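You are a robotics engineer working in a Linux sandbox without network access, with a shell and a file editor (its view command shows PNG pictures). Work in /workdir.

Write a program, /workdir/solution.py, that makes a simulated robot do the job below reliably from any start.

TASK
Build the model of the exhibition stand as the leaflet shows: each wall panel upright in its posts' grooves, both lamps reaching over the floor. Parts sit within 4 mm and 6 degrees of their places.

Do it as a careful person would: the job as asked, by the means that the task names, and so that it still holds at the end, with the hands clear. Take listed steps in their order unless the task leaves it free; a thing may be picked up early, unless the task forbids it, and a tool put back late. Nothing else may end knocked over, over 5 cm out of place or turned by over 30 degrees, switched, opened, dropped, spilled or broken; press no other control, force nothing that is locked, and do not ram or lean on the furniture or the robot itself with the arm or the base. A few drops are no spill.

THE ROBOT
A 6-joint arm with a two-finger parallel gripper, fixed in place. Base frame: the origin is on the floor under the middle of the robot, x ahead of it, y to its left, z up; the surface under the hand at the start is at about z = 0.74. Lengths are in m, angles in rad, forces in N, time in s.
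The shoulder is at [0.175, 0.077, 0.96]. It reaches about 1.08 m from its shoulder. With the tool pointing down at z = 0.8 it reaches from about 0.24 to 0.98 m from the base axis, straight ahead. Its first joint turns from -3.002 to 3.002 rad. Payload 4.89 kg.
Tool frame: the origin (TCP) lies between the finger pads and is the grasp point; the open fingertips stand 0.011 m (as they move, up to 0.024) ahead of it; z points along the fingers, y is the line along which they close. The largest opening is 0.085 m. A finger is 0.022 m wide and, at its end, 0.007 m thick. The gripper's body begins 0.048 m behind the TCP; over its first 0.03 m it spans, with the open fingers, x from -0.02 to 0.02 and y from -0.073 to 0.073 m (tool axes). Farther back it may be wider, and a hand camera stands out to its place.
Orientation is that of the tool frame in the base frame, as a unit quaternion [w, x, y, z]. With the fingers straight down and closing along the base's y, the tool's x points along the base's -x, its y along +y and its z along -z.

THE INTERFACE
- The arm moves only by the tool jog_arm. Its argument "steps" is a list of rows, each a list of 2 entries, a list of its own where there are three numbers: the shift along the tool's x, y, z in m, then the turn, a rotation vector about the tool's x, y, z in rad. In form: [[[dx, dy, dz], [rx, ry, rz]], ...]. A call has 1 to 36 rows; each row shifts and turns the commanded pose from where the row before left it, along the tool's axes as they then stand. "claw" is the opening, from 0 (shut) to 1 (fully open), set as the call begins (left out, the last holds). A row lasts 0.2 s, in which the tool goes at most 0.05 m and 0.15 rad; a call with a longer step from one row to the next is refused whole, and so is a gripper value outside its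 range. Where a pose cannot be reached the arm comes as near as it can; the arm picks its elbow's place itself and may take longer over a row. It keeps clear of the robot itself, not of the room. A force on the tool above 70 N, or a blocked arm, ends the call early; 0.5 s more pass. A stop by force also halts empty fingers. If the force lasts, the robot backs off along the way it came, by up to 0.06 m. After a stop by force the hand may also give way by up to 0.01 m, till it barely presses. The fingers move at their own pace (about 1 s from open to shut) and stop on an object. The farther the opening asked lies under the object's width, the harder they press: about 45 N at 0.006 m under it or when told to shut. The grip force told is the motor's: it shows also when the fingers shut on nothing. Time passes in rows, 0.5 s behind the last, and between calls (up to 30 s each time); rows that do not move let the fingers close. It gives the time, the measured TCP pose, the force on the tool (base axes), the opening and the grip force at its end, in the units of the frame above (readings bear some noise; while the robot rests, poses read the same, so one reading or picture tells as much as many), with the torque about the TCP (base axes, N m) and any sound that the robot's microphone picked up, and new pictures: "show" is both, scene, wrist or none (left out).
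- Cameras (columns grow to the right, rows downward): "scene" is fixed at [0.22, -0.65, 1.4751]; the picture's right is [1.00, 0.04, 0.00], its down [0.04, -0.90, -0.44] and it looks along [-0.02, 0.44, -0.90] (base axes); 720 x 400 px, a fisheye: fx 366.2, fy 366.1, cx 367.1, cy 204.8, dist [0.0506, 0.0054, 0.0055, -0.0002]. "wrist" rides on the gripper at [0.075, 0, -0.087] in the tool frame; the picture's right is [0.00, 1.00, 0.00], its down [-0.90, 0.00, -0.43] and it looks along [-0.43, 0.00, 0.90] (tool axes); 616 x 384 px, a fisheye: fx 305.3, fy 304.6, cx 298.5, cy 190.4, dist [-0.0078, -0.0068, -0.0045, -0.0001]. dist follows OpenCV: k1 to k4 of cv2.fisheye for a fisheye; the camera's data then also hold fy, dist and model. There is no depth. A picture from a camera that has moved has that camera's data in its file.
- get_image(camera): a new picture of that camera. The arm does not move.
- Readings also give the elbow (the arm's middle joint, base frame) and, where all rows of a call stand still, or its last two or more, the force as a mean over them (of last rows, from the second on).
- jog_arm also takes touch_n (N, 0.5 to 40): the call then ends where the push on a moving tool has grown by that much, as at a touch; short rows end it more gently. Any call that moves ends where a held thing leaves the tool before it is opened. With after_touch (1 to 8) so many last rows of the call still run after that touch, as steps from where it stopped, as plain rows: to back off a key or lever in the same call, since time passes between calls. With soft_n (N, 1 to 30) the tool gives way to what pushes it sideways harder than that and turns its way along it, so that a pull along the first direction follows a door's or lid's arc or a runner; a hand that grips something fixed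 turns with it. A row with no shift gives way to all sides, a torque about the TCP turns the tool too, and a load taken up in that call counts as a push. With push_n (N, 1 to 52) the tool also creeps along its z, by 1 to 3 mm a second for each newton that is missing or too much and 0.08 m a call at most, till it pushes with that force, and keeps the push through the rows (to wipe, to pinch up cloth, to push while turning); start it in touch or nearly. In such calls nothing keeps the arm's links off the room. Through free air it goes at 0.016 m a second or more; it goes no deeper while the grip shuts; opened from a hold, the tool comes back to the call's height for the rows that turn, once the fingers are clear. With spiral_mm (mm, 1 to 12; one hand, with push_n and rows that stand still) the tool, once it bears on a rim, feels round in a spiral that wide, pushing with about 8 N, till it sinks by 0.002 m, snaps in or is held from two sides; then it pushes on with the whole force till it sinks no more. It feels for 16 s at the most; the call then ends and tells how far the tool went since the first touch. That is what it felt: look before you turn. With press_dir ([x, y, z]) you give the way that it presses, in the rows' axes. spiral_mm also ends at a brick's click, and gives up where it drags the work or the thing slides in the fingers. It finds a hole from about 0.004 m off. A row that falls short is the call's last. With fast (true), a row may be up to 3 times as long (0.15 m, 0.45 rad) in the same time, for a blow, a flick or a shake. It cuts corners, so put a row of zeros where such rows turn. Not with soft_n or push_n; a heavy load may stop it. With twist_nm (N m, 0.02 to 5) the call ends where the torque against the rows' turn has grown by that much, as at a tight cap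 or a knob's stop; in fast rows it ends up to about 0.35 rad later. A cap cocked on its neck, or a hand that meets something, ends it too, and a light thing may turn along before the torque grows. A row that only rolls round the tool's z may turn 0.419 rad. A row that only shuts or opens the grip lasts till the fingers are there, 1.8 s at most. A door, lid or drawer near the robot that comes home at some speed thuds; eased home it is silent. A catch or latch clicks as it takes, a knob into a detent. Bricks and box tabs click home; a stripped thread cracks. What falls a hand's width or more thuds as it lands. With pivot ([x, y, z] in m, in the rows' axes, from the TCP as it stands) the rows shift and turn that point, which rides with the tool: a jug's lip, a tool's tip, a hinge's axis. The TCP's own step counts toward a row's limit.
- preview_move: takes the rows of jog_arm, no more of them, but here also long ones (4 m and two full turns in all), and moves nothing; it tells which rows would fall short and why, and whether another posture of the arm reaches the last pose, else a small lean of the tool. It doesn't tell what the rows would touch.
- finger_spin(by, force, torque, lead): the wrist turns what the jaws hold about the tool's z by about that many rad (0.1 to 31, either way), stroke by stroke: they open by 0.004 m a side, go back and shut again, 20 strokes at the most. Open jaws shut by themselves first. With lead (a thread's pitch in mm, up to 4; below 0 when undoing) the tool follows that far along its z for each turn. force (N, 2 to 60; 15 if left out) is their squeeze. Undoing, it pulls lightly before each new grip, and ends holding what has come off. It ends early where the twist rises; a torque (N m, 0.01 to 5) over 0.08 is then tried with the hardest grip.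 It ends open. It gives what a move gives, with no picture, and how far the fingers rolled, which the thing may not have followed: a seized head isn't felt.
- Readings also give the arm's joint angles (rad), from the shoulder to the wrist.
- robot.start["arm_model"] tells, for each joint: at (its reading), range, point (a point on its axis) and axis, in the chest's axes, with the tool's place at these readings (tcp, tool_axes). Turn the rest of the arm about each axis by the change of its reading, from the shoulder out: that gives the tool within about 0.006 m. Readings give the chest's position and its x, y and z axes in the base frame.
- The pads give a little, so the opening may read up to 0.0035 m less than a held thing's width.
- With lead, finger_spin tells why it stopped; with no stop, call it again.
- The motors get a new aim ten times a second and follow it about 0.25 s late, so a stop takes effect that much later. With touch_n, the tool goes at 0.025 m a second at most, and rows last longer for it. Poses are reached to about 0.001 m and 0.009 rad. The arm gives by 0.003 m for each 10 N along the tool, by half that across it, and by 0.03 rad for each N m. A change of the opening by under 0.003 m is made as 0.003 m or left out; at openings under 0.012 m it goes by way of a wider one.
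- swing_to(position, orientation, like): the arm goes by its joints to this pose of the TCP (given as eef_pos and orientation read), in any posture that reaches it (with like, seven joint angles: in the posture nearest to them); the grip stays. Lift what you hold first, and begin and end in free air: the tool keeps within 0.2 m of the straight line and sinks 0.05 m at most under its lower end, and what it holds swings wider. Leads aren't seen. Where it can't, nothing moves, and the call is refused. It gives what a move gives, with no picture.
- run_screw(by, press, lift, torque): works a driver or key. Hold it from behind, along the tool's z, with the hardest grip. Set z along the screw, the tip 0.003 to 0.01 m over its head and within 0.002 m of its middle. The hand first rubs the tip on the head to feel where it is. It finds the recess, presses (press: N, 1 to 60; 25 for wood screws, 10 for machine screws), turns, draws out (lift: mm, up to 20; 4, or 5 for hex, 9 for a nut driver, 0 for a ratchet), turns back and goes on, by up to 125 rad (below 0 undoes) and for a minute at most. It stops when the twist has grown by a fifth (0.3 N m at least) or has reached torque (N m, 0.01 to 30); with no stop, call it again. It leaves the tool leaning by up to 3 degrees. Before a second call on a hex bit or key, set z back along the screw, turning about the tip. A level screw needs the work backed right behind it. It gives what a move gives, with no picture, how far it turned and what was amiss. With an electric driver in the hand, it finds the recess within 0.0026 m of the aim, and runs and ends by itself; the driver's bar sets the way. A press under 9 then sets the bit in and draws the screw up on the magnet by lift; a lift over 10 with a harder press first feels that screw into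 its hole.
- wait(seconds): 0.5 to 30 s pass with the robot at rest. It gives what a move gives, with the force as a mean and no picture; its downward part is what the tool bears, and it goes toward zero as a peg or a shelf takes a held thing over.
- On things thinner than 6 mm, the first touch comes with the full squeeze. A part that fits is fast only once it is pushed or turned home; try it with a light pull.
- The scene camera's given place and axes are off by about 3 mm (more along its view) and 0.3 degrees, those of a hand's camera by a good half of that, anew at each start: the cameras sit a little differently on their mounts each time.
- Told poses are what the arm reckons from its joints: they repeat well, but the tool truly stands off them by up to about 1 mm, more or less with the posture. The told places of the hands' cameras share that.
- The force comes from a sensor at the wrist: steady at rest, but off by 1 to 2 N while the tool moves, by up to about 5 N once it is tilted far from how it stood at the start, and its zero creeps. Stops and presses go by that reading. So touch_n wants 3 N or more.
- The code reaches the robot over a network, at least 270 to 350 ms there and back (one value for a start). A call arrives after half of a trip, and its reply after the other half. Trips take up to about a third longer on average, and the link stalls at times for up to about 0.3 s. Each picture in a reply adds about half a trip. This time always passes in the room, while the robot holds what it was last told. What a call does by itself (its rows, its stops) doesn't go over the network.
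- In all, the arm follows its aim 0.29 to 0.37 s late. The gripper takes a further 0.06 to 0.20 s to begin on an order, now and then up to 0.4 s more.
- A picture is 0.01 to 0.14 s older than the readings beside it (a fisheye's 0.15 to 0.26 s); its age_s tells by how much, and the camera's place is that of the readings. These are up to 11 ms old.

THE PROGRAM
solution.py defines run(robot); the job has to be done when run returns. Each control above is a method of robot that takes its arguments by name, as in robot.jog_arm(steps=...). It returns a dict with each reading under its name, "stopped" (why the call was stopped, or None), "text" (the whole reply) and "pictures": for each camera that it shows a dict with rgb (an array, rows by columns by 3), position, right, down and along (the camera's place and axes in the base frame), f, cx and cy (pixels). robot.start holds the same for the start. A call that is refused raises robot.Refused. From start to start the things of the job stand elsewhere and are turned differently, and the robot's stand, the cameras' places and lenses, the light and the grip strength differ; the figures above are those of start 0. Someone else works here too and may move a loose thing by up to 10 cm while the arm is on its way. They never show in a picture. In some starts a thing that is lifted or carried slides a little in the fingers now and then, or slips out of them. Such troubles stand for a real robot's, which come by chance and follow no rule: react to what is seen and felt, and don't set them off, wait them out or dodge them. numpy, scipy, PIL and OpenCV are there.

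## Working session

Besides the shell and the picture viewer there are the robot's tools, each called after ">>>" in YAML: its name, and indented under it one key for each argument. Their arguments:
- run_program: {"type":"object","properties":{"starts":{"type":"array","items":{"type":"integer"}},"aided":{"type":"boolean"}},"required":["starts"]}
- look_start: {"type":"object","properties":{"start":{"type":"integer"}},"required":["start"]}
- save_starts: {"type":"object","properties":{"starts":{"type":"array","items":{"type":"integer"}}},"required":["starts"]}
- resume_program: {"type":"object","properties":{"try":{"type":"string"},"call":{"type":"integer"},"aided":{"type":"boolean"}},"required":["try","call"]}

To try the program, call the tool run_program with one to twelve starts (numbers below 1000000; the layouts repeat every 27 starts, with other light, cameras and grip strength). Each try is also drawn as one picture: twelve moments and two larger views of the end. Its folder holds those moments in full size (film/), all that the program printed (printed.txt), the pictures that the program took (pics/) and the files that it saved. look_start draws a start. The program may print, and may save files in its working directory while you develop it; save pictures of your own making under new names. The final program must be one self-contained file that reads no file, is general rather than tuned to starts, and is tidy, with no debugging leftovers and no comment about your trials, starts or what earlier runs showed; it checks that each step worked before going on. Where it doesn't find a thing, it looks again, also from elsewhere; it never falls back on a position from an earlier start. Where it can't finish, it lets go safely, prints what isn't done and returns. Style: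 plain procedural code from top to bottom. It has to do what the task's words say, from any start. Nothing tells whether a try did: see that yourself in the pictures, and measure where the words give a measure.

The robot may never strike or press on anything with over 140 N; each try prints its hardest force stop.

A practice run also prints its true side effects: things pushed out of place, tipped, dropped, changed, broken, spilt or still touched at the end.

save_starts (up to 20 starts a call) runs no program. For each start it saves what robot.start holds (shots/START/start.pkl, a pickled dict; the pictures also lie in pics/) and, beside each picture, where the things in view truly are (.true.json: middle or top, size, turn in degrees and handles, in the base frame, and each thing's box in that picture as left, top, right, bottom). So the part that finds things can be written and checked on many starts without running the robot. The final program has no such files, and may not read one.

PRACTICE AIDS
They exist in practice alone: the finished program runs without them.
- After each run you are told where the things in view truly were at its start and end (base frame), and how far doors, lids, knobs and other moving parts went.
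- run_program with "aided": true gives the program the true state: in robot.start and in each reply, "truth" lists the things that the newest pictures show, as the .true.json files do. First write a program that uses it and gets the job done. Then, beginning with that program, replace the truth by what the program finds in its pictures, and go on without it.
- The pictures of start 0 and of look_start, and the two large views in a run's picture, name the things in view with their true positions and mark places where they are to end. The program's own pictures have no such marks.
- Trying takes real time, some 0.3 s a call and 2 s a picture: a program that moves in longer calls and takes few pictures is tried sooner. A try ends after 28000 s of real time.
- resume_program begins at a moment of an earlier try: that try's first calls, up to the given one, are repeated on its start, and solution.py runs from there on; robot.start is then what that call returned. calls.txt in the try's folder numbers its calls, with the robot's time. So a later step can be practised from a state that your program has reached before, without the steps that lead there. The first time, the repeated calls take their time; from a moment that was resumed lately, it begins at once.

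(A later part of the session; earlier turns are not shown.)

```bash
cd /workdir/dev; cat src/20_parts.py src/40_fit.py src/45_search.py
```

```text
# ---------------------------------------------------------------- the kit
# Shapes are in mm, with the origin in the middle of the underside.

POST_HOLES = [(-138, 92), (-46, 92), (46, 92), (138, 92), (-138, -92), (138, -92)]
POST_RACK_HOLES = [(x, y) for y in (-50, 0, 50) for x in (-25, 25)]
PANEL_RACK_SLOTS = [-90, -30, 30, 90]
FLOOR_TOP = 28


def floor_solids():
    skin = (FLOOR_TOP - 0.04, FLOOR_TOP)
    mark = (FLOOR_TOP, FLOOR_TOP + 0.04)
    pockets = [block(22.6, 22.6, mark, "board", (-90, 35)), block(28.6, 28.6, mark, "board", (85, 35)),
               disc(28.4, mark, "board", (-45, -35)), block(60.6, 25.6, mark, "board", (70, -45))]
    holes = [block(16, 16, mark, "hole", at) for at in POST_HOLES]
    return [block(320, 230, (0, skin[0])), block(320, 230, skin, "slate")] + pockets + holes


def post_solids():
    levels = ((0, 7.4, 2.5), (4, 7.7, 2.2), (150, 7.7, 2.2), (154, 7.4, 2.5))
    bars = [solid([(sx * x, sy * y, z) for z, outer, inner in levels
                   for x in (inner, outer) for y in (inner, outer)], "metal")
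            for sx in (-1, 1) for sy in (-1, 1)]
    return bars + [block(7.2, 7.2, (0, 154), "metal")]


def post_rack_solids(filled):
    posts = [block(15.4, 15.4, (30, 158), "metal", at) for at in POST_RACK_HOLES if filled]
    return [block(90, 140, (0, 30), "board")] + posts


def panel_shape(width, colour):
    return shape([block(width, 3, (0, 120), colour)], least=6)


def panel_rack_solids():
    slots = [block(84, 4, (22, 22.04), None, (0, y)) for y in PANEL_RACK_SLOTS]
    return [block(200, 220, (0, 22), "board")] + slots


def racked_panel_hints():
    return [([block(83, 9, (22, 100), colour, (0, y)) for y in PANEL_RACK_SLOTS], False)
            for colour in ("jade", "orange", "purple")]


def table_solids():
    return [disc(28.2, (0, 7.3), "metal"), disc(7.7, (7.3, 50), "metal"), disc(34, (50, 58), "cork")]


def lamp_solids():
    return [block(22.3, 22.3, (0, 22), "black"),
            box((-1.5, 1.5), (-32, -11.15), (18.5, 21), "metal"),
            solid(ring(11.8, 8.5, (0, -35), 12) + ring(6.8, 20.5, (0, -35), 12), "black")]


def beam_solids():
    caps = [block(22.3, 22.3, (0, 22), "teal", (x, 0)) for x in (-138, 138)]
    return caps + [block(253.7, 9.8, (0, 22), "teal")]


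def leaflet_solids():
    sheet = [(x, y + back, z) for x in (-210.5, 210.5) for y, z in ((0, 4), (150, 265)) for back in (0, 1)]
    return [solid(sheet, "paper"), box((-210, 210), (1, 191), (0, 3.5))]


SHAPES = {
    "floor": shape(floor_solids(), 4 * MM),
    "leaflet": shape(leaflet_solids(), 6 * MM),
    "post rack": shape(post_rack_solids(False), 4 * MM),
    "filled post rack": shape(post_rack_solids(True), 4 * MM),
    "panel rack": shape(panel_rack_solids(), 4 * MM, hints=racked_panel_hints()),
    "table": shape(table_solids(), hints=[(table_solids()[:1], True)]),
    "tower": shape([block(27.6, 27.6, (0, 70.5), "yellow"), block(27.6, 27.6, (70.5, 76), "black")]),
    "plinth": shape([block(21.7, 21.7, (0, 48), "white"), disc(20, (48, 51), "black")]),
    "counter": shape([block(59.6, 24.4, (0, 50), "green"), block(64.4, 28.2, (50, 53), "white")]),
    "post": shape(post_solids()),
    "teal panel": panel_shape(83, "jade"),
    "white panel": panel_shape(83, "white"),
    "orange panel": panel_shape(83, "orange"),
    "purple panel": panel_shape(175, "purple"),
    "lamp": shape(lamp_solids(), 1.5 * MM),
    "beam": shape(beam_solids()),
}


def handling(widths, grips, depth, turns, end=0):
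    return SimpleNamespace(widths=widths, grips=grips, depth=depth * MM, turns=turns, end=end * MM)


# A part's widths across its y and its x, where the jaws can take it so; its grips, each as the x and z
# of the point to hold and how far the fingertips pass it; how deep it goes in; in how many turns it fits;
# and for a long part, how far along its x the camera has to stand to see its end.
PANEL_GRIPS = [(0, 104, 22), (0, 86, 22), (-15, 90, 22), (15, 90, 22)]
PARTS = {
    "table": handling((34, 34), [(0, 54, 18), (0, 54, 9)], 6, 12),
    "tower": handling((27.6, 27.6), [(0, 64, 20), (0, 68, 8), (0, 55, 5)], 6, 4),
    "plinth": handling((21.7, 21.7), [(0, 38, 18), (0, 42, 8), (0, 33, 2)], 6, 4),
    "counter": handling((28.2, 64.4), [(0, 51, 16), (0, 51, 9), (0, 47, 4)], 6, 2),
    "post": handling((15.4, 15.4), [(0, 142, 21), (0, 130, 21), (0, 116, 21), (0, 103, 14), (0, 90, 9), (0, 90, 0)], 22, 4),
    "teal panel": handling((3, None), PANEL_GRIPS, 132, 2, 50),
    "white panel": handling((3, None), PANEL_GRIPS, 132, 2, 50),
    "orange panel": handling((3, None), PANEL_GRIPS, 132, 2, 50),
    "purple panel": handling((3, None), [(x, z, 22) for z in (104, 88) for x in (-35, 35, 0, -62, 62)], 132, 2, 96),
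    "lamp": handling((22.3, 22.3), [(0, 14, 9), (0, 17, 7), (0, 11, 2), (-12.5, 12, 4), (12.5, 12, 4)], 11, 1),
    "beam": handling((9.8, None), [(x, z, 9) for z in (13, 17) for x in (-60, 60, 0)], 11, 2, 127),
}


def middle_of(form):
    return (form["low"] + form["high"]) / 2


def rests_of(kind):
    """The ways in which a part can rest on a level: upright, on one of its sides, or upside down if that shows."""
    corners, rests = SHAPES[kind]["corners"], [np.eye(4)]
    planes = ConvexHull(corners).equations
    middle = np.r_[0, 0, corners[:, 2].max() / 2]
    for way in (Y, X, -X)[:{1: 3, 2: 2}.get(PARTS[kind].turns, 1)] + (Z,) * int(np.ptp(corners) < 0.12):
        down = planes[np.argmin(planes[:, :3] @ way / (planes @ np.r_[middle, 1])), :3]
        T = turn(unit(np.cross(Z, down) + 1e-6 * X) * np.arccos(-down[2])) @ pose(-middle)
        rests.append(moved(T, -Z * carry(T, corners)[:, 2].min()))
    return rests


def seat(x, y, z, yaw=0):
    return flat_pose(x * MM, y * MM, z * MM, yaw * DEG)


# The leaflet's steps, with the parts' seats in the floor's frame.
STEPS = [
    [("table", seat(-45, -35, 22)), ("tower", seat(85, 35, 22)),
     ("plinth", seat(-90, 35, 22)), ("counter", seat(70, -45, 22))],
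    [("post", seat(x, y, 6)) for x, y in POST_HOLES],
    [("teal panel", seat(-92, 92, 28)), ("white panel", seat(0, 92, 28)), ("orange panel", seat(92, 92, 28))],
    [("purple panel", seat(-138, 0, 28, 90))],
    [("lamp", seat(-46, 92, 149)), ("lamp", seat(46, 92, 149))],
    [("beam", seat(0, -92, 149))],
]


# ---------------------------------------------------------------- fitting shapes to edges

def slopes(view):
    """The picture's colour gradients along its columns and rows."""
    if "slopes" not in view:
        smooth = cv2.GaussianBlur(view["rgb"].astype(np.float32), (0, 0), 0.55)
        view["slopes"] = [cv2.Sobel(smooth, -1, dx, 1 - dx, scale=1 / 8) for dx in (1, 0)]
    return view["slopes"]


def in_picture(view, pixels, border=6):
    size = np.array(view["rgb"].shape[1::-1])
    off_axis = np.linalg.norm((pixels - view["centre"]) / view["focal"], axis=-1)
    return ((pixels > border) & (pixels < size - 1 - border)).all(-1) & (off_axis < 0.98)


def first_hits(view, directions, others):
    """Distances along rays from the camera to the fingers or to other things, given as (solids, pose)."""
    nearest = np.full(len(directions), np.inf)
    for solids, T in [(finger_solids(view["opening"]), view["tool"]), *others]:
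        eye = carry(inverse(T), view["eye"][:3, 3])
        nearest = np.minimum(nearest, distances_to(solids, eye, directions @ T[:3, :3]))
    return nearest


def visible_edges(view, form, T, others):
    """The rows of the shape's edges that this view should show."""
    edges = form["edges"]
    sight = carry(inverse(T), view["eye"][:3, 3]) - edges[:, 0]
    facing = np.einsum("nk,njk->nj", unit(sight), edges[:, 2:]) > 0
    rounded = (edges[:, 2] * edges[:, 3]).sum(1) > 0.8
    across = np.abs((unit(sight) * edges[:, 1]).sum(1)) < 0.985
    edges = edges[np.where(rounded, facing[:, 0] ^ facing[:, 1], facing.any(1)) & across]
    edges = edges[in_picture(view, project(view, carry(T, edges[:, 0])))]
    sight = carry(T, edges[:, 0]) - view["eye"][:3, 3]
    hits = first_hits(view, unit(sight), [(form["solids"], T), *others])
    return edges[hits > np.linalg.norm(sight, axis=1)]


def edge_offsets(view, edges, T, reach):
    """For edge points: their places, how many pixels a shift moves them across the edge,
    how many pixels off the picture's edge lies, and how strong that is."""
    points, tangents = carry(T, edges[:, 0]), edges[:, 1] @ T[:3, :3].T
    outward = unit(np.cross(points - view["eye"][:3, 3], tangents))
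    pixels, ahead, aside = project(view, np.array([points, points + 1e-5 * tangents, points + 1e-5 * outward]))
    normals = unit(ahead - pixels)[:, ::-1] * (1, -1)
    leverage = outward * (((aside - pixels) * normals).sum(1) / 1e-5)[:, None]
    steps = np.arange(-reach - 0.5, reach + 0.6, 0.5)
    probes = pixels[:, None] + steps[:, None] * normals[:, None]
    slope = sum(sample(image, probes, cv2.INTER_CUBIC) * normals[:, None, k, None]
                for k, image in enumerate(slopes(view)))
    strength = np.linalg.norm(slope, axis=2)
    before, here, after = strength[:, :-2], strength[:, 1:-1], strength[:, 2:]
    merit = np.where((here >= before) & (here > after), np.sqrt(here), 0) * np.exp(-(steps[1:-1] / reach) ** 2)
    best = np.arange(len(edges)), merit.argmax(1)
    bend = np.minimum(before[best] - 2 * here[best] + after[best], -1e-6)
    offsets = steps[1:-1][best[1]] + np.clip(0.25 * (before[best] - after[best]) / bend, -0.25, 0.25)
    return points, leverage, offsets, np.where(merit[best] > 0, here[best], 0)


def twist_rows(points, leverage, frame):
    """How the offsets change with a small shift and turn in this frame."""
    return np.c_[leverage @ frame[:3, :3], np.cross(points - frame[:3, 3], leverage) @ frame[:3, :3]]


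def twisted(frame, twist):
    return frame @ pose(twist[:3]) @ turn(twist[3:]) @ inverse(frame)


def robust_step(rows, offsets, strength, spread, so_far, reach):
    """A least squares step that heeds the prior spread and disregards stray edges."""
    trust = np.clip((strength - 2) / 6, 0, 1) / 0.6 ** 2
    step = np.zeros(len(spread))
    for scale in np.geomspace(reach / 2, max(reach / 6, 0.35), 6):
        weights = trust / (1 + ((offsets - rows @ step) / scale) ** 2) ** 1.5
        normal = rows.T @ (rows * weights[:, None]) + np.diag(spread ** -2.0)
        step = np.linalg.solve(normal, rows.T @ (weights * offsets) - so_far / spread ** 2)
    return step, np.linalg.inv(normal)


def fit(views, form, T, spread, others=(), frame=None, reaches=(4, 2.5, 1.5)):
    """Moves a shape onto its edges in the views.  The spread tells how far it may shift (mm) and turn
    (degrees) in the frame.  Gives the pose, the share of its edges that agree, and their number."""
    frame = pose(T[:3, 3]) if frame is None else frame
    spread = np.multiply(spread, [MM] * 3 + [DEG] * 3) + 1e-6
    twist, first = np.zeros(6), T
    for reach in reaches:
        found = [edge_offsets(view, visible_edges(view, form, T, others), T, reach) for view in views]
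        points, leverage, offsets, strength = map(np.concatenate, zip(*found))
        rows = twist_rows(points, leverage, moved(frame, frame[:3, :3] @ twist[:3]))
        step, _ = robust_step(rows, offsets, strength, spread, twist, reach)
        twist += step
        T = twisted(frame, twist) @ first
    agree = (np.abs(offsets - rows @ step) < 0.7) & (strength > 4)
    return T, agree.sum() / (len(agree) + 5), agree.sum()


# ---------------------------------------------------------------- searching by colour

# How each material looks from above, and how much darker it is on a side.  The counter's top shades its sides.
PALETTE = {"slate": (117, 125, 132), "board": (152, 129, 95), "black": (82, 84, 83), "metal": (232, 232, 225),
           "white": (240, 241, 238), "cork": (200, 170, 129), "yellow": (225, 192, 66), "green": (84, 168, 165),
           "teal": (82, 157, 151), "jade": (78, 146, 138), "orange": (215, 130, 68), "purple": (125, 98, 165),
           "paper": (165, 165, 155), "hole": (52, 46, 38)}
SHADE = {**dict.fromkeys(PALETTE, (0.6, 0.565, 0.49)), "green": (0.545, 0.435, 0.36)}
BENCH = (193, 179, 144)
GOOD = 0.5
UPRIGHT = (8, 8, 1, 0.1, 0.1, 20)


def tones(rgb):
    """Brightness and two hues, as logarithms."""
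    red, green, blue = np.moveaxis(np.log(np.asarray(rgb, np.float32) + 15), -1, 0)
    return np.stack([(red + green + blue) / 3, red - green, blue - green], axis=-1)


def bench_gain(rgb):
    """The gains that give the bench, which is the largest bright area, its usual colour.
    A colour that is cut off at full brightness goes by blue."""
    pixels = rgb.reshape(-1, 3).astype(float)
    low, high = np.percentile(pixels.sum(1), (75, 95))
    colour = np.median(pixels[(pixels.sum(1) >= low) & (pixels.sum(1) <= high)] + 1e-6, axis=0)
    return np.where(colour > 250, (BENCH / colour).min(), BENCH / colour)


def slate_gain(views, floor):
    """The gains that give the floor's top its usual colour."""
    points = carry(floor, SHAPES["floor"]["faces"][SHAPES["floor"]["colours"] == "slate", 0])
    shown = [(view["rgb"], project(view, points)[in_picture(view, project(view, points))]) for view in views]
    return PALETTE["slate"] / np.median(np.vstack([sample(rgb, pixels) for rgb, pixels in shown if len(pixels)]), axis=0)


def likeness(view, colour, from_above):
    """A picture of how well each pixel matches a material, from 0 to 1.  A strong hue may show stronger still."""
    if "tones" not in view:
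        view["tones"] = tones(cv2.GaussianBlur(view["rgb"], (0, 0), 0.6) * view["gain"])
    if (colour, from_above) not in view:
        wanted = tones(np.minimum(np.multiply(PALETTE[colour], 1 if from_above else SHADE[colour]), 255 * view["gain"]))
        contrast, off = wanted - tones(BENCH), view["tones"] - wanted
        leeway = 0.04 + 0.2 * np.abs(contrast)
        leeway[0] = 0.2 if from_above and colour != "metal" else 0.33
        stronger = (off * contrast > 0) & (np.abs(contrast) > (9, 0.3, 0.3))
        view[colour, from_above] = np.exp(-0.5 * ((off / leeway / (1 + 3 * stronger)) ** 2).sum(-1)).astype(np.float32)
    return view[colour, from_above]


def colour_match(views, form, T, others):
    """How well the visible faces have their colours, each material counting alike.  Metal mirrors on its sides."""
    faces, colours = form["faces"][:400], form["colours"][:400]
    points, normals = carry(T, faces[:, 0]), faces[:, 1] @ T[:3, :3].T
    kinds = np.char.add(colours.astype(str), np.where(normals[:, 2] > 0.4, " top", " side"))
    scores = {kind: [] for kind in kinds}
    for view in views:
        sight, pixels = points - view["eye"][:3, 3], project(view, points)
        shown = in_picture(view, pixels) & ((unit(sight) * normals).sum(1) < -0.25)
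        shown &= first_hits(view, unit(sight), [(form["solids"], T), *others]) > np.linalg.norm(sight, axis=1)
        patch = {"rgb": sample(view["rgb"], pixels)[None], "gain": view["gain"]}
        patch["tones"] = tones(patch["rgb"] * view["gain"])
        for kind in set(kinds[shown]) - {"metal side"}:
            match = likeness(patch, kind.split()[0], kind.endswith("top"))[0]
            scores[kind] += match[shown & (kinds == kind)].tolist()
    weights = np.sqrt([len(values) for values in scores.values()])
    return weights @ [np.mean(values or 0) for values in scores.values()] / (weights.sum() + 1)


def depth_map(view, others):
    """Distances to the fingers and to known things, for every second pixel."""
    rows, columns = view["rgb"].shape[:2]
    pixels = np.stack(np.meshgrid(np.arange(0, columns, 2), np.arange(0, rows, 2)), axis=-1)
    depth = first_hits(view, rays(view, pixels).reshape(-1, 3), others).reshape(pixels.shape[:2])
    depth[~in_picture(view, pixels)] = 0
    return cv2.erode(np.minimum(depth, 9).astype(np.float32), np.ones((2, 2)))


def colour_layer(views, depths, grid, colour, from_above):
    """How well the views agree that a material lies at each point of a grid."""
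    total, count = 0, 0.6
    for view, depth in zip(views, depths):
        pixels = project(view, grid)
        distance = np.linalg.norm(grid - view["eye"][:3, 3], axis=-1)
        weight = (sample(depth, pixels / 2, cv2.INTER_NEAREST) > distance - 4 * MM) * np.minimum(0.45 / distance, 1.5)
        total, count = total + weight * sample(likeness(view, colour, from_above), pixels), count + weight
    return (total / count).astype(np.float32)


def square_grid(centre, cell, cells):
    ticks = np.arange(-cells, cells + 1) * cell
    return np.stack(np.meshgrid(centre[0] + ticks, centre[1] + ticks, centre[2]), axis=-1)[:, :, 0]


def stencils(solids, rest, cell, cells):
    """Solids from straight above: for each material and height, a filter that answers to its outline."""
    eye = carry(inverse(rest), Z * 100)
    directions = unit(carry(inverse(rest), square_grid((0, 0, 0), cell / 2, 2 * cells).reshape(-1, 3)) - eye)
    heights = np.array([100 - distances_to([body], eye, directions, 0) for body in solids])
    colours = np.array([body["colour"] or "" for body in solids])[heights.argmax(0)]
    heights = heights.max(0)
    levels = np.round((heights.max() - heights) / max(heights.max() / 6, 4 * MM))
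    covered = (heights > -1) & (colours != "")
    for colour, level in sorted(set(zip(colours[covered], levels[covered]))):
        mask = covered & (colours == colour) & (levels == level)
        whole, part = (cv2.pyrDown(m.reshape(4 * cells + 1, -1).astype(np.float32))
                       for m in (covered & (colours == colour) & (np.abs(levels - level) < 1.5), mask))
        outline = (whole - 0.85 * cv2.GaussianBlur(whole, (0, 0), 2.5)) * np.clip(
            cv2.GaussianBlur(part, (0, 0), 2.5) / (cv2.GaussianBlur(whole, (0, 0), 2.5) + 1e-4), 0, 1)
        yield colour, heights[mask].mean(), outline / (outline[outline > 0].sum() + 1) ** 0.6


def likely_poses(views, depths, form, rest, centre, radius, count):
    """Places and turns, within a square round the centre, where the shape's upper faces match the views."""
    corners = carry(rest, form["corners"])
    cell = np.clip(np.ptp(corners, axis=0)[:2].min() / 9, 2.5 * MM, 6 * MM)
    reach = np.linalg.norm(corners[:, :2], axis=1).max()
    rim, inner = int(reach / cell) + 6, int(radius / cell)
    layers = [(colour_layer(views, depths, square_grid(centre + Z * height, cell, inner + rim), colour, top), stencil)
              for solids, top in form["hints"] for colour, height, stencil in stencils(solids, rest, cell, rim)]
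    best, best_yaw = np.full((2, 2 * inner + 1, 2 * inner + 1), -9, np.float32)
    for yaw in np.linspace(0, 360, int(3 * reach / cell) + 8, endpoint=False):
        spin = cv2.getRotationMatrix2D((rim, rim), -yaw, 1)
        score = sum(cv2.matchTemplate(layer, cv2.warpAffine(stencil, spin, stencil.shape), cv2.TM_CCORR)
                    for layer, stencil in layers)
        best_yaw[score > best] = yaw * DEG
        best = np.maximum(best, score)
    rows, columns = np.nonzero((best == cv2.dilate(best, np.ones((7, 7)))) & (best > 0.25 * best.max()))
    order = np.argsort(-best[rows, columns])[:count]
    return [flat_pose(centre[0] + (x - inner) * cell, centre[1] + (y - inner) * cell, centre[2], best_yaw[y, x]) @ rest
            for y, x in zip(rows[order], columns[order])]


def overlaps(form, T, others):
    middles = [body["corners"].mean(0) for body in form["solids"]]
    return any(inside(solids, carry(inverse(U) @ T, middles)).any() for solids, U in others)


def judge(views, form, T, spread, others):
    """Fits a shape and rates the outcome by its edges and colours.  Its room must not be taken already."""
    T, agreement, _ = fit(views, form, T, spread, others, pose(carry(T, middle_of(form))), (6, 4, 2.5, 1.5))
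    return 0 if overlaps(form, T, others) else agreement * np.sqrt(colour_match(views, form, T, others)), T


def best_of(rated):
    return max(rated, key=lambda pair: pair[0], default=(0, None))


def search(views, form, rest, centre, radius, others, quarters):
    """The rating and the pose of the best match for a shape that rests on the level of the centre.
    Guesses are tried in their quarter turns till one is good; a weak best is fitted again from all round it."""
    def best_turned(T, shift=(0, 0, 0)):
        middle = carry(T, middle_of(form))
        return best_of(judge(views, form, moved(turned_about(middle, Z * k * np.pi / 2) @ T, shift), spread, others)
                       for k in quarters)

    spread = UPRIGHT if np.allclose(rest, np.eye(4)) else (8, 8, 4, 4, 4, 20)
    depths = [depth_map(view, others) for view in views]
    guesses = [T for T in likely_poses(views, depths, form, rest, centre, radius, 40) if not overlaps(form, T, others)]
    guesses[2:] = sorted(guesses[2:], key=lambda T: -colour_match(views, form, T, others))
    best = best_of(map(best_turned, guesses[:2]))
    for guess in guesses[2:2 + 24 // len(quarters)]:
        if best[0] < GOOD:
            best = best_of([best, best_turned(guess)])
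    step = np.clip(np.linalg.norm(form["high"] - form["low"]) / 25, 3 * MM, 10 * MM)
    for way in (X, -X, Y, -Y, X + Y, -X - Y, X - Y, Y - X):
        if 0 < best[0] < GOOD:
            best = best_of([best, best_turned(best[1], step * way)])
    return best
```

```bash
cd /workdir/dev; cat src/80_grasps.py src/65_world.py src/50_arm.py src/60_moves.py
```

```text
# ---------------------------------------------------------------- choosing a grasp

BACK_OFF = 0.05
HOVER = 0.009
CAMERA_PLACE = (0.075, 0, -0.087)
TILTS = (0, 5, 10, 15, 20, 25, 30, 37, 45, 52, 60, -5, -10, -15, -22, -30, -45)


def is_upright(T):
    return T[2, 2] > 0.98


@functools.lru_cache(maxsize=None)
def grasps_of(kind, fallen):
    """Ways to hold a part, as tool poses in the part's frame, the handiest first; a fallen one from all round.
    Jaws that come askew turn a small part square as they shut, or else span it by its corners."""
    how, found = PARTS[kind], []
    headings, tilts, grips = max(how.turns, 4), TILTS, how.grips
    if fallen:
        tilts = range(-180, 180, 15)
        grips = [(x, z, bite) for bite in (9, 5, 2) for x, z in dict.fromkeys(grip[:2] for grip in grips)]
    for k, tilt, (rank, (x, z, bite)) in itertools.product(range(headings), tilts, enumerate(grips)):
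        if how.widths[k % 2] is None or (k % 2 and x):
            continue
        width = how.widths[k % 2] * MM
        tool = upright_tool((x * MM, 0, z * MM), 2 * np.pi * k / headings, tilt * DEG)
        tool = tool @ pose(Z * (bite * MM - fingertip_ahead(width)))
        frames, halves = map(np.array, zip(*(hand_boxes if kind == "lamp" else body_boxes)(width + 8 * MM)))
        if gaps(tool @ frames, halves, outline_boxes(kind, np.eye(4))).min() < (1.5 if kind == "lamp" else 4) * MM:
            continue
        aside, _, ahead = carry(inverse(tool), -Z * 0.02) - CAMERA_PLACE
        blind = (abs(carry(tool, CAMERA_PLACE)[0]) < how.end) + 2 * (aside > 0.15 * ahead)
        penalty = (tilt / 25 if tilt >= 0 else 0.5 - tilt / 15) + 0.25 * rank + 2.5 * blind
        penalty = (penalty + (width > 0.06) + 3 * (bite < 6)) / (1 + fallen)
        for gap, skew, extra in ((9, 0, 0), (4, 0, 0.8), (4, 20, 4), (4, -20, 4)):
            span = width * (1 + abs(skew) / 72)
            if skew == 0 or (kind in ("tower", "plinth", "lamp") and bite > 6 and not fallen):
                found.append(SimpleNamespace(tool=tool, taking=turn(Z * skew * DEG) @ tool, width=width, span=span,
                                             opening=min(span + 2 * gap * MM, FULL_OPENING), penalty=penalty + extra))
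    return sorted(found, key=lambda grasp: grasp.penalty)


def strain(job, poses, boxes, obstacles):
    """Nothing where the poses leave room and reach to spare, and infinite where they leave none."""
    joints, reach = joints_for(job.arm, poses)
    gap = clearance(job.arm, joints, boxes, obstacles).min() if reach.min() > 0 else -1
    if gap < 1.5 * MM or np.ptp(joints[:, 5]) > 1:
        return np.inf
    return 3 * max(1 - gap / (7 * MM), 0) + np.interp(reach.min(), (0, 0.01, 0.04), (3.5, 1.5, 0))


def backed_off(tool, distance=BACK_OFF):
    return tool @ pose(-Z * distance)


def depth_in_rack(job, T):
    """How deep a part with this pose stands in a rack."""
    for rack in job.things:
        form = SHAPES[rack.kind]
        if rack.kind.endswith("rack") and inside(form["solids"], (inverse(rack.pose) @ T)[None, :3, 3]):
            return job.level + form["high"][2] - T[2, 3]
    return 0


def way_out(job, part):
    """The shift that takes a part out of its seat or rack, or off the bench."""
    over_floor = (np.abs(carry(inverse(job.floor.pose), part.pose[:3, 3])) < SHAPES["floor"]["high"])[:2].all()
    depth = PARTS[part.kind].depth if over_floor else depth_in_rack(job, part.pose)
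    return part.pose[:3, 2] * (depth + 0.01) if is_upright(part.pose) else Z * 0.02


def hand_strain(job, grasp, tool, shift, obstacles):
    """The strain of coming to this tool pose with the hand open, and of leaving by the shift with it shut."""
    if tool[2, 2] > 0.1:
        return np.inf
    coming = [backed_off(tool, d) for d in np.linspace(0, BACK_OFF, 4)]
    leaving = [moved(tool, shift * share) for share in np.linspace(0, 1, 4)]
    first = strain(job, leaving, hand_boxes(grasp.width), obstacles)
    return first if first == np.inf else max(first, strain(job, coming, hand_boxes(grasp.opening), obstacles))


def ranked_plans(job, parts, goal, depth):
    """Plans to bring one of the parts to the goal, which lies so deep, from the easiest on.
    A grasp that is askew serves only to stand a part on the bench."""
    kind, waiting = parts[0].kind, []
    count = PARTS[kind].turns
    spins = [turn(Z * 2 * np.pi * k / count) for k in range(count if is_upright(goal) else 1)]
    around = {part: (obstacles_but(job, part), way_out(job, part)) for part in parts}
    at_goal, strains = obstacles_but(job, *parts), {}
    fallen = not any(is_upright(part.pose) for part in parts)
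    for grasp in (grasp for grasp in grasps_of(kind, fallen) if depth == 0 or grasp.span == grasp.width):
        while waiting and waiting[0].cost <= grasp.penalty + 0.3:
            yield waiting.pop(0)
        for part, (obstacles, shift) in around.items():
            taking = hand_strain(job, grasp, part.pose @ grasp.taking, shift, obstacles)
            taking += 2 * sum(np.less(apart(part.pose @ grasp.taking, T), (0.04, 0.3)).all() for T in job.bad_grasps)
            for spin in spins if taking < np.inf else []:
                tool = goal @ spin @ grasp.tool
                key = (tool.round(5) + 0.0).tobytes(), grasp.opening
                if key not in strains:
                    strains[key] = hand_strain(job, grasp, tool, Z * (depth + HOVER), at_goal)
                rolls = joints_for(job.arm, [part.pose @ grasp.taking, tool])[0][:, 5]
                cost = grasp.penalty + taking + strains[key] + 0.1 * np.abs(rolls).sum()
                if cost < np.inf:
                    waiting.append(SimpleNamespace(part=part, grasp=grasp, spin=spin, cost=cost))
        waiting.sort(key=lambda plan: plan.cost)
    yield from waiting


def choose_plan(job, parts, goal, depth):
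    """The easiest plan for which there is a clear way, or None."""
    for plan in itertools.islice(ranked_plans(job, parts, goal, depth), 25):
        part, grasp = plan.part, plan.grasp
        take = part.pose @ grasp.taking
        over = moved(goal @ plan.spin @ grasp.tool, Z * (depth + HOVER))
        boxes = laden_boxes(grasp.width, part.kind, inverse(grasp.tool))
        if (route(job, job.aim, backed_off(take), hand_boxes(grasp.opening), obstacles_but(job))
                and route(job, moved(take, way_out(job, part)), over, boxes, obstacles_but(job, part))
                and robot_allows(job, arc(job.arm, job.aim, backed_off(take), 0.15) + [take])):
            return plan
    return None


# ---------------------------------------------------------------- what stands where

@dataclass(eq=False)
class Thing:
    kind: str
    pose: np.ndarray
    seat: np.ndarray = None
    doubtful: bool = False


def outline_boxes(kind, T):
    """Boxes round a thing of this kind and pose."""
    form = SHAPES[kind]
    if kind == "leaflet":
        _, depth, height = np.ptp(form["solids"][0]["corners"], axis=0)
        slanted = T @ turn(X * np.arctan2(height, depth))
        return [bounds((-0.215, 0, -0.05), (0.215, np.hypot(depth, height) + 0.01, 0.006), slanted)]
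    if kind in ("lamp", "beam"):
        return [bounds(body["corners"].min(0), body["corners"].max(0), T) for body in form["solids"]]
    return [bounds(form["low"], form["high"], T)]


def scenery(job, *without):
    """The things that can hide something from the camera."""
    return [(SHAPES[thing.kind]["solids"], job.tool @ job.hold if thing is job.held else thing.pose)
            for thing in job.things if thing not in without]


def obstacles_but(job, *without):
    bench = bounds((-3, -3, job.level - 0.5), (3, 3, job.level))
    return [bench] + [b for thing in job.things if thing not in without for b in outline_boxes(thing.kind, thing.pose)]


def laden_boxes(opening, kind=None, hold=None):
    return hand_boxes(opening) + (outline_boxes(kind, hold) if kind else [])


def settle_parts(job):
    """What is built on the floor goes with it."""
    for thing in job.things:
        if thing.seat is not None:
            thing.pose = job.floor.pose @ thing.seat


def set_floor(job, T):
    job.floor.pose = flat_pose(T[0, 3], T[1, 3], job.level, yaw_of(T))
    settle_parts(job)


def spare(job, kind):
    return [thing for thing in job.things if thing.kind == kind and thing.seat is None]


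def open_tasks(job):
    """The empty seats in the leaflet's order.  Within one of its steps the far ones come first."""
    def nearness(task):
        return -bearing_of(job, (job.floor.pose @ task[1])[:3, 3])[0] if job.floor else 0

    taken = [thing.seat[:3, 3] for thing in job.things if thing.seat is not None]
    return [(kind, place) for step in STEPS for kind, place in sorted(step, key=nearness)
            if not any(np.allclose(place[:3, 3], spot) for spot in taken)]


# ---------------------------------------------------------------- the arm's geometry

FULL_OPENING = 0.085


def arm_sizes(start):
    model = start["arm_model"]
    points = np.array(model["point"])[[0, 1, 3, 4, 5, 6]]
    across = np.array(model["axis"][1])
    flat = points - np.outer((points - points[0]) @ across, across)
    return {"foot": points[0] + np.round(start["chest position"], 3),
            "upper": np.linalg.norm(flat[2] - flat[1]), "fore": np.linalg.norm(flat[3] - flat[2]),
            "side": (points[4] - points[0]) @ across, "wrist": np.linalg.norm(flat[5] - flat[4] + (
                np.array(model["tool_axes"][2]) * ((flat[4] - flat[5]) @ model["tool_axes"][2]))),
            "hand": (np.array(model["tcp"]) - points[4]) @ model["tool_axes"][2],
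            "range": np.array(model["range"])[[0, 1, 3, 4, 5, 6]]}


def turns(axis, angles):
    return Rotation.from_rotvec(np.outer(angles, axis)).as_matrix()


def joints_for(arm, tools):
    """Joint angles (elbow up) for tool poses, and how much reach is left; below 0 there is none."""
    tools = np.reshape(tools, (-1, 4, 4))
    wrist = tools[:, :3, 3] - arm["hand"] * tools[:, :3, 2] - arm["foot"]
    radius = np.maximum(np.hypot(wrist[:, 0], wrist[:, 1]), arm["side"] + MM)
    swing = np.arctan2(wrist[:, 1], wrist[:, 0]) - np.arcsin(arm["side"] / radius)
    axes = turns(Z, -swing) @ tools[:, :3, :3]
    lean = np.arcsin(np.clip(-axes[:, 1, 2], -1, 1))
    pitch = np.arctan2(-axes[:, 0, 2], -axes[:, 2, 2])
    rest = turns(X, lean) @ turns(Y, -pitch) @ axes
    roll = np.arctan2(rest[:, 1, 0], -rest[:, 0, 0])
    out = np.sqrt(radius ** 2 - arm["side"] ** 2) - arm["wrist"] * np.cos(pitch)
    up = wrist[:, 2] + arm["wrist"] * np.sin(pitch)
    span, upper, fore = np.hypot(out, up), arm["upper"], arm["fore"]
    elbow = np.arccos(np.clip((span ** 2 - upper ** 2 - fore ** 2) / (2 * upper * fore), -1, 1))
    shoulder = np.arctan2(out, up) - np.arctan2(fore * np.sin(elbow), upper + fore * np.cos(elbow))
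    joints = np.c_[swing, shoulder, elbow, shoulder + elbow - pitch, lean + np.pi / 2, roll]
    inside = ((joints > arm["range"][:, 0] + 0.04) & (joints < arm["range"][:, 1] - 0.04)).all(1)
    usable = inside & (np.abs(lean) < 68 * DEG) & (elbow < 2.6)
    return joints, np.where(usable, upper + fore - span - 3 * MM, -1.0)


def arm_frames(arm, joints):
    """Poses of the upper arm, the forearm, the wrist and the tool at these joint angles."""
    joints = np.reshape(joints, (-1, 6))
    frames = np.tile(np.eye(4), (4, len(joints), 1, 1))
    plane = turns(Z, joints[:, 0])
    pitches = np.cumsum(joints[:, 1:4] * (1, 1, -1), axis=1)
    for k in range(3):
        frames[k, :, :3, :3] = plane @ turns(Y, pitches[:, k])
    frames[3, :, :3, :3] = (frames[2, :, :3, :3] @ turns(X, np.pi / 2 - joints[:, 4])
                            @ np.diag([-1.0, 1.0, -1.0]) @ turns(Z, joints[:, 5]))
    frames[0, :, :3, 3] = arm["foot"]
    frames[1, :, :3, 3] = frames[0, :, :3, 3] + arm["upper"] * frames[0, :, :3, 2]
    frames[2, :, :3, 3] = frames[1, :, :3, 3] + arm["fore"] * frames[1, :, :3, 2]
    frames[3, :, :3, 3] = (frames[2, :, :3, 3] + frames[2, :, :3, :3] @ (arm["wrist"], arm["side"], 0)
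                           + arm["hand"] * frames[3, :, :3, 2])
    return frames


def bounds(low, high, T=np.eye(4)):
    """A box as its middle's pose and its half sizes."""
    low, high = np.asarray(low, float), np.asarray(high, float)
    return T @ pose((low + high) / 2), (high - low) / 2


def fingertip_ahead(opening):
    """The fingers swing forward as they shut."""
    link = 0.05715
    return 0.011 + 0.93 * (np.sqrt(link ** 2 - (opening / 2 - 0.0049) ** 2) - 0.043)


def finger_limits(opening):
    """Boxes round the pads, the fingers and their links, in the tool frame."""
    half, tip = opening / 2, fingertip_ahead(opening)
    limits = []
    for side in (-1, 1):
        for x, inner, outer, back, front in ((0.011, 0, 0.008, 0.040, 0), (0.0115, 0.002, 0.016, 0.050, 0.013),
                                             (0.0195, 0.003, 0.034, 0.075, 0.036)):
            ys = sorted((side * (half + inner), side * (half + outer)))
            limits.append(((-x, ys[0], tip - back), (x, ys[1], tip - front)))
    return limits


@functools.lru_cache(maxsize=None)
def finger_solids(opening):
    """What of the hand hides things from its camera."""
    limits = finger_limits(opening) + [((-0.02, -0.075, -0.1), (0.02, 0.075, -0.056))]
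    return [box(*np.transpose([low, high]) / MM + (-0.5, 0.5)) for low, high in limits]


def body_boxes(opening):
    """The gripper's body, the camera, the housing opposite to it and the knuckles, in the tool frame."""
    return [bounds((-0.040, -0.045, -0.300), (0.040, 0.045, -0.075)),
            bounds((0.035, -0.023, -0.130), (0.100, 0.023, -0.078)),
            bounds((-0.058, -0.022, -0.120), (-0.035, 0.022, -0.081)),
            bounds((-0.020, -0.066 - opening / 10, -0.100), (0.020, 0.066 + opening / 10, -0.048))]


def hand_boxes(opening):
    return body_boxes(opening) + [bounds(low, high) for low, high in finger_limits(opening)]


LINK_BOXES = [(0, bounds((-0.055, 0.075, -0.06), (0.055, 0.20, 0.485))),
              (1, bounds((-0.045, -0.04, -0.06), (0.045, 0.055, 0.392))),
              (2, bounds((-0.04, -0.06, -0.04), (0.04, 0.175, 0.04))),
              (2, bounds((-0.06, 0.094, -0.04), (0.14, 0.174, 0.04)))]


def gaps(frames, halves, obstacles):
    """For each of many boxes, a lower bound of its distance from the obstacles, up to 0.05 m."""
    nearest = np.full(len(frames), 0.05)
    others = np.array([T for T, _ in obstacles])
    other_halves = np.array([half for _, half in obstacles])
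    local = np.einsum("mji,nmj->nmi", others[:, :3, :3], frames[:, None, :3, 3] - others[None, :, :3, 3])
    rough = np.linalg.norm(np.maximum(np.abs(local) - other_halves, 0), axis=2)
    n, m = np.nonzero(rough - np.linalg.norm(halves, axis=1)[:, None] < 0.05)
    A, B = frames[n, :3, :3].transpose(0, 2, 1), others[m, :3, :3].transpose(0, 2, 1)
    crossed = np.cross(A[:, :, None], B[:, None, :]).reshape(-1, 9, 3)
    lengths = np.linalg.norm(crossed, axis=2, keepdims=True)
    axes = np.concatenate([A, B, np.where(lengths > 1e-3, crossed / (lengths + 1e-12), A[:, :1])], axis=1)
    spread = (np.abs(axes @ A.transpose(0, 2, 1)) @ halves[n, :, None]
              + np.abs(axes @ B.transpose(0, 2, 1)) @ other_halves[m, :, None])
    offset = np.abs(axes @ (frames[n, :3, 3] - others[m, :3, 3])[:, :, None])
    np.minimum.at(nearest, n, (offset - spread).max(axis=(1, 2)))
    return nearest


def clearance(arm, joints, tool_boxes, obstacles):
    """The room left between the obstacles and the arm with its tool's boxes, at each set of joint angles."""
    frames = arm_frames(arm, joints)
    boxes = LINK_BOXES + [(3, b) for b in tool_boxes]
    placed = np.concatenate([frames[link] @ T for link, (T, _) in boxes])
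    halves = np.repeat([half for _, (_, half) in boxes], frames.shape[1], axis=0)
    return gaps(placed, halves, obstacles).reshape(len(boxes), -1).min(0)


def upright_tool(place, heading, tilt=0.0):
    """Fingers down, with the camera looking along the heading; a tilt turns the fingers that way too."""
    return flat_pose(*place, heading) @ turn(Y * (np.pi - tilt))


# ---------------------------------------------------------------- moving

class Trouble(Exception):
    """A step that did not work out."""


def take_reply(job, reply):
    job.reply = reply
    w, x, y, z = reply["orientation"]
    job.tool = pose(reply["eef_pos"], Rotation.from_quat([x, y, z, w]).as_matrix())
    job.width = reply["grip_width"]


def has_hold(job):
    return job.width > job.grasp.width / 2


def jog(job, poses, **options):
    """Runs through the poses, one row each, and keeps track of where the arm is aimed."""
    for first in range(0, len(poses), 36):
        stations = [job.aim] + list(poses[first:first + 36])
        steps = [inverse(A) @ B for A, B in zip(stations, stations[1:])]
        rows = [[step[:3, 3].round(7).tolist(), turn_vector(step).round(7).tolist()] for step in steps]
        now = {key: value for key, value in options.items() if key != "show" or first + 36 >= len(poses)}
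        take_reply(job, job.robot.jog_arm(steps=rows, **now))
        job.aim = stations[-1]
        distance, angle = apart(job.tool, job.aim)
        arrived = not job.reply["stopped"] and distance < 8 * MM and angle < 0.06
        if not arrived:
            fine = [between(A, B, share) for A, B in zip(stations, stations[1:]) for share in np.linspace(0, 1, 26)]
            job.aim = min(fine, key=lambda T: np.dot(apart(T, job.tool), (1, 0.05)))
        if job.held and not has_hold(job):
            raise Trouble(f"the {job.held.kind} slipped out of the fingers")
        if not arrived:
            return False
    return True


def settle_aim(job):
    """In free air the arm stands within a millimetre and half a degree of its aim."""
    shift = job.tool[:3, 3] - job.aim[:3, 3]
    twist = turn_vector(job.tool @ inverse(job.aim))
    job.aim = pose(job.aim[:3, 3] + shift - np.clip(shift, -0.9 * MM, 0.9 * MM),
                   turn(twist - np.clip(twist, -0.007, 0.007))[:3, :3] @ job.aim[:3, :3])


def line(A, B, step=0.04):
    distance, angle = apart(A, B)
    count = int(max(distance / step, angle / (3.3 * step))) + 1
    return [between(A, B, (k + 1) / count) for k in range(count)]


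def arc(arm, A, B, step=0.04):
    """Poses from A to B, evenly in the joints."""
    ends = joints_for(arm, [A, B])[0]
    count = 1
    while True:
        poses = arm_frames(arm, np.linspace(*ends, count + 1))[3]
        sizes = np.array([apart(P, Q) for P, Q in zip(poses, poses[1:])]) / (step, 3.3 * step)
        if sizes.max() <= 1.1:
            return list(poses[1:-1]) + [B]
        count = int(count * sizes.max()) + 1


def glide(job, poses, **options):
    """A move through free air, which has to arrive."""
    arrived = jog(job, poses, **options)
    settle_aim(job)
    if not arrived:
        raise Trouble("the arm did not arrive: " + (job.reply["stopped"] or "it fell short"))


def snap(job, poses=(), **options):
    """Takes a picture with the wrist camera, after a move if one is given."""
    last = poses[-1] if len(poses) else job.aim
    glide(job, list(poses) + [last] * 4, show="wrist", **options)
    picture = job.reply["pictures"]["wrist"]
    return {"rgb": picture["rgb"], "tool": job.tool, "eye": job.tool @ job.mount, "opening": job.width,
            "focal": np.array([picture["f"], picture["fy"]]), "centre": np.array([picture["cx"], picture["cy"]]),
            "lens": np.r_[picture["dist"][::-1], 1.0], "gain": job.gain}


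def polar(job, radius, bearing, z):
    return np.r_[job.arm["foot"][:2] + radius * np.array([np.cos(bearing), np.sin(bearing)]), z]


def bearing_of(job, point):
    """The distance and the direction of a point from the arm's first axis."""
    x, y = point[:2] - job.arm["foot"][:2]
    return np.hypot(x, y), np.arctan2(y, x)


def begin(robot):
    job = SimpleNamespace(robot=robot, arm=arm_sizes(robot.start), gain=np.ones(3), level=0.74, things=[],
                          held=None, floor=None, bench=None, floor_drawn=False, bad_grasps=[],
                          chance=np.random.default_rng(0))
    take_reply(job, robot.start)
    job.tool[:3, :3] = Rotation.from_matrix(np.transpose(robot.start["arm_model"]["tool_axes"])).as_matrix()
    job.aim = job.tool
    job.mount = inverse(job.tool) @ camera_pose(robot.start["pictures"]["wrist"])
    return job
```

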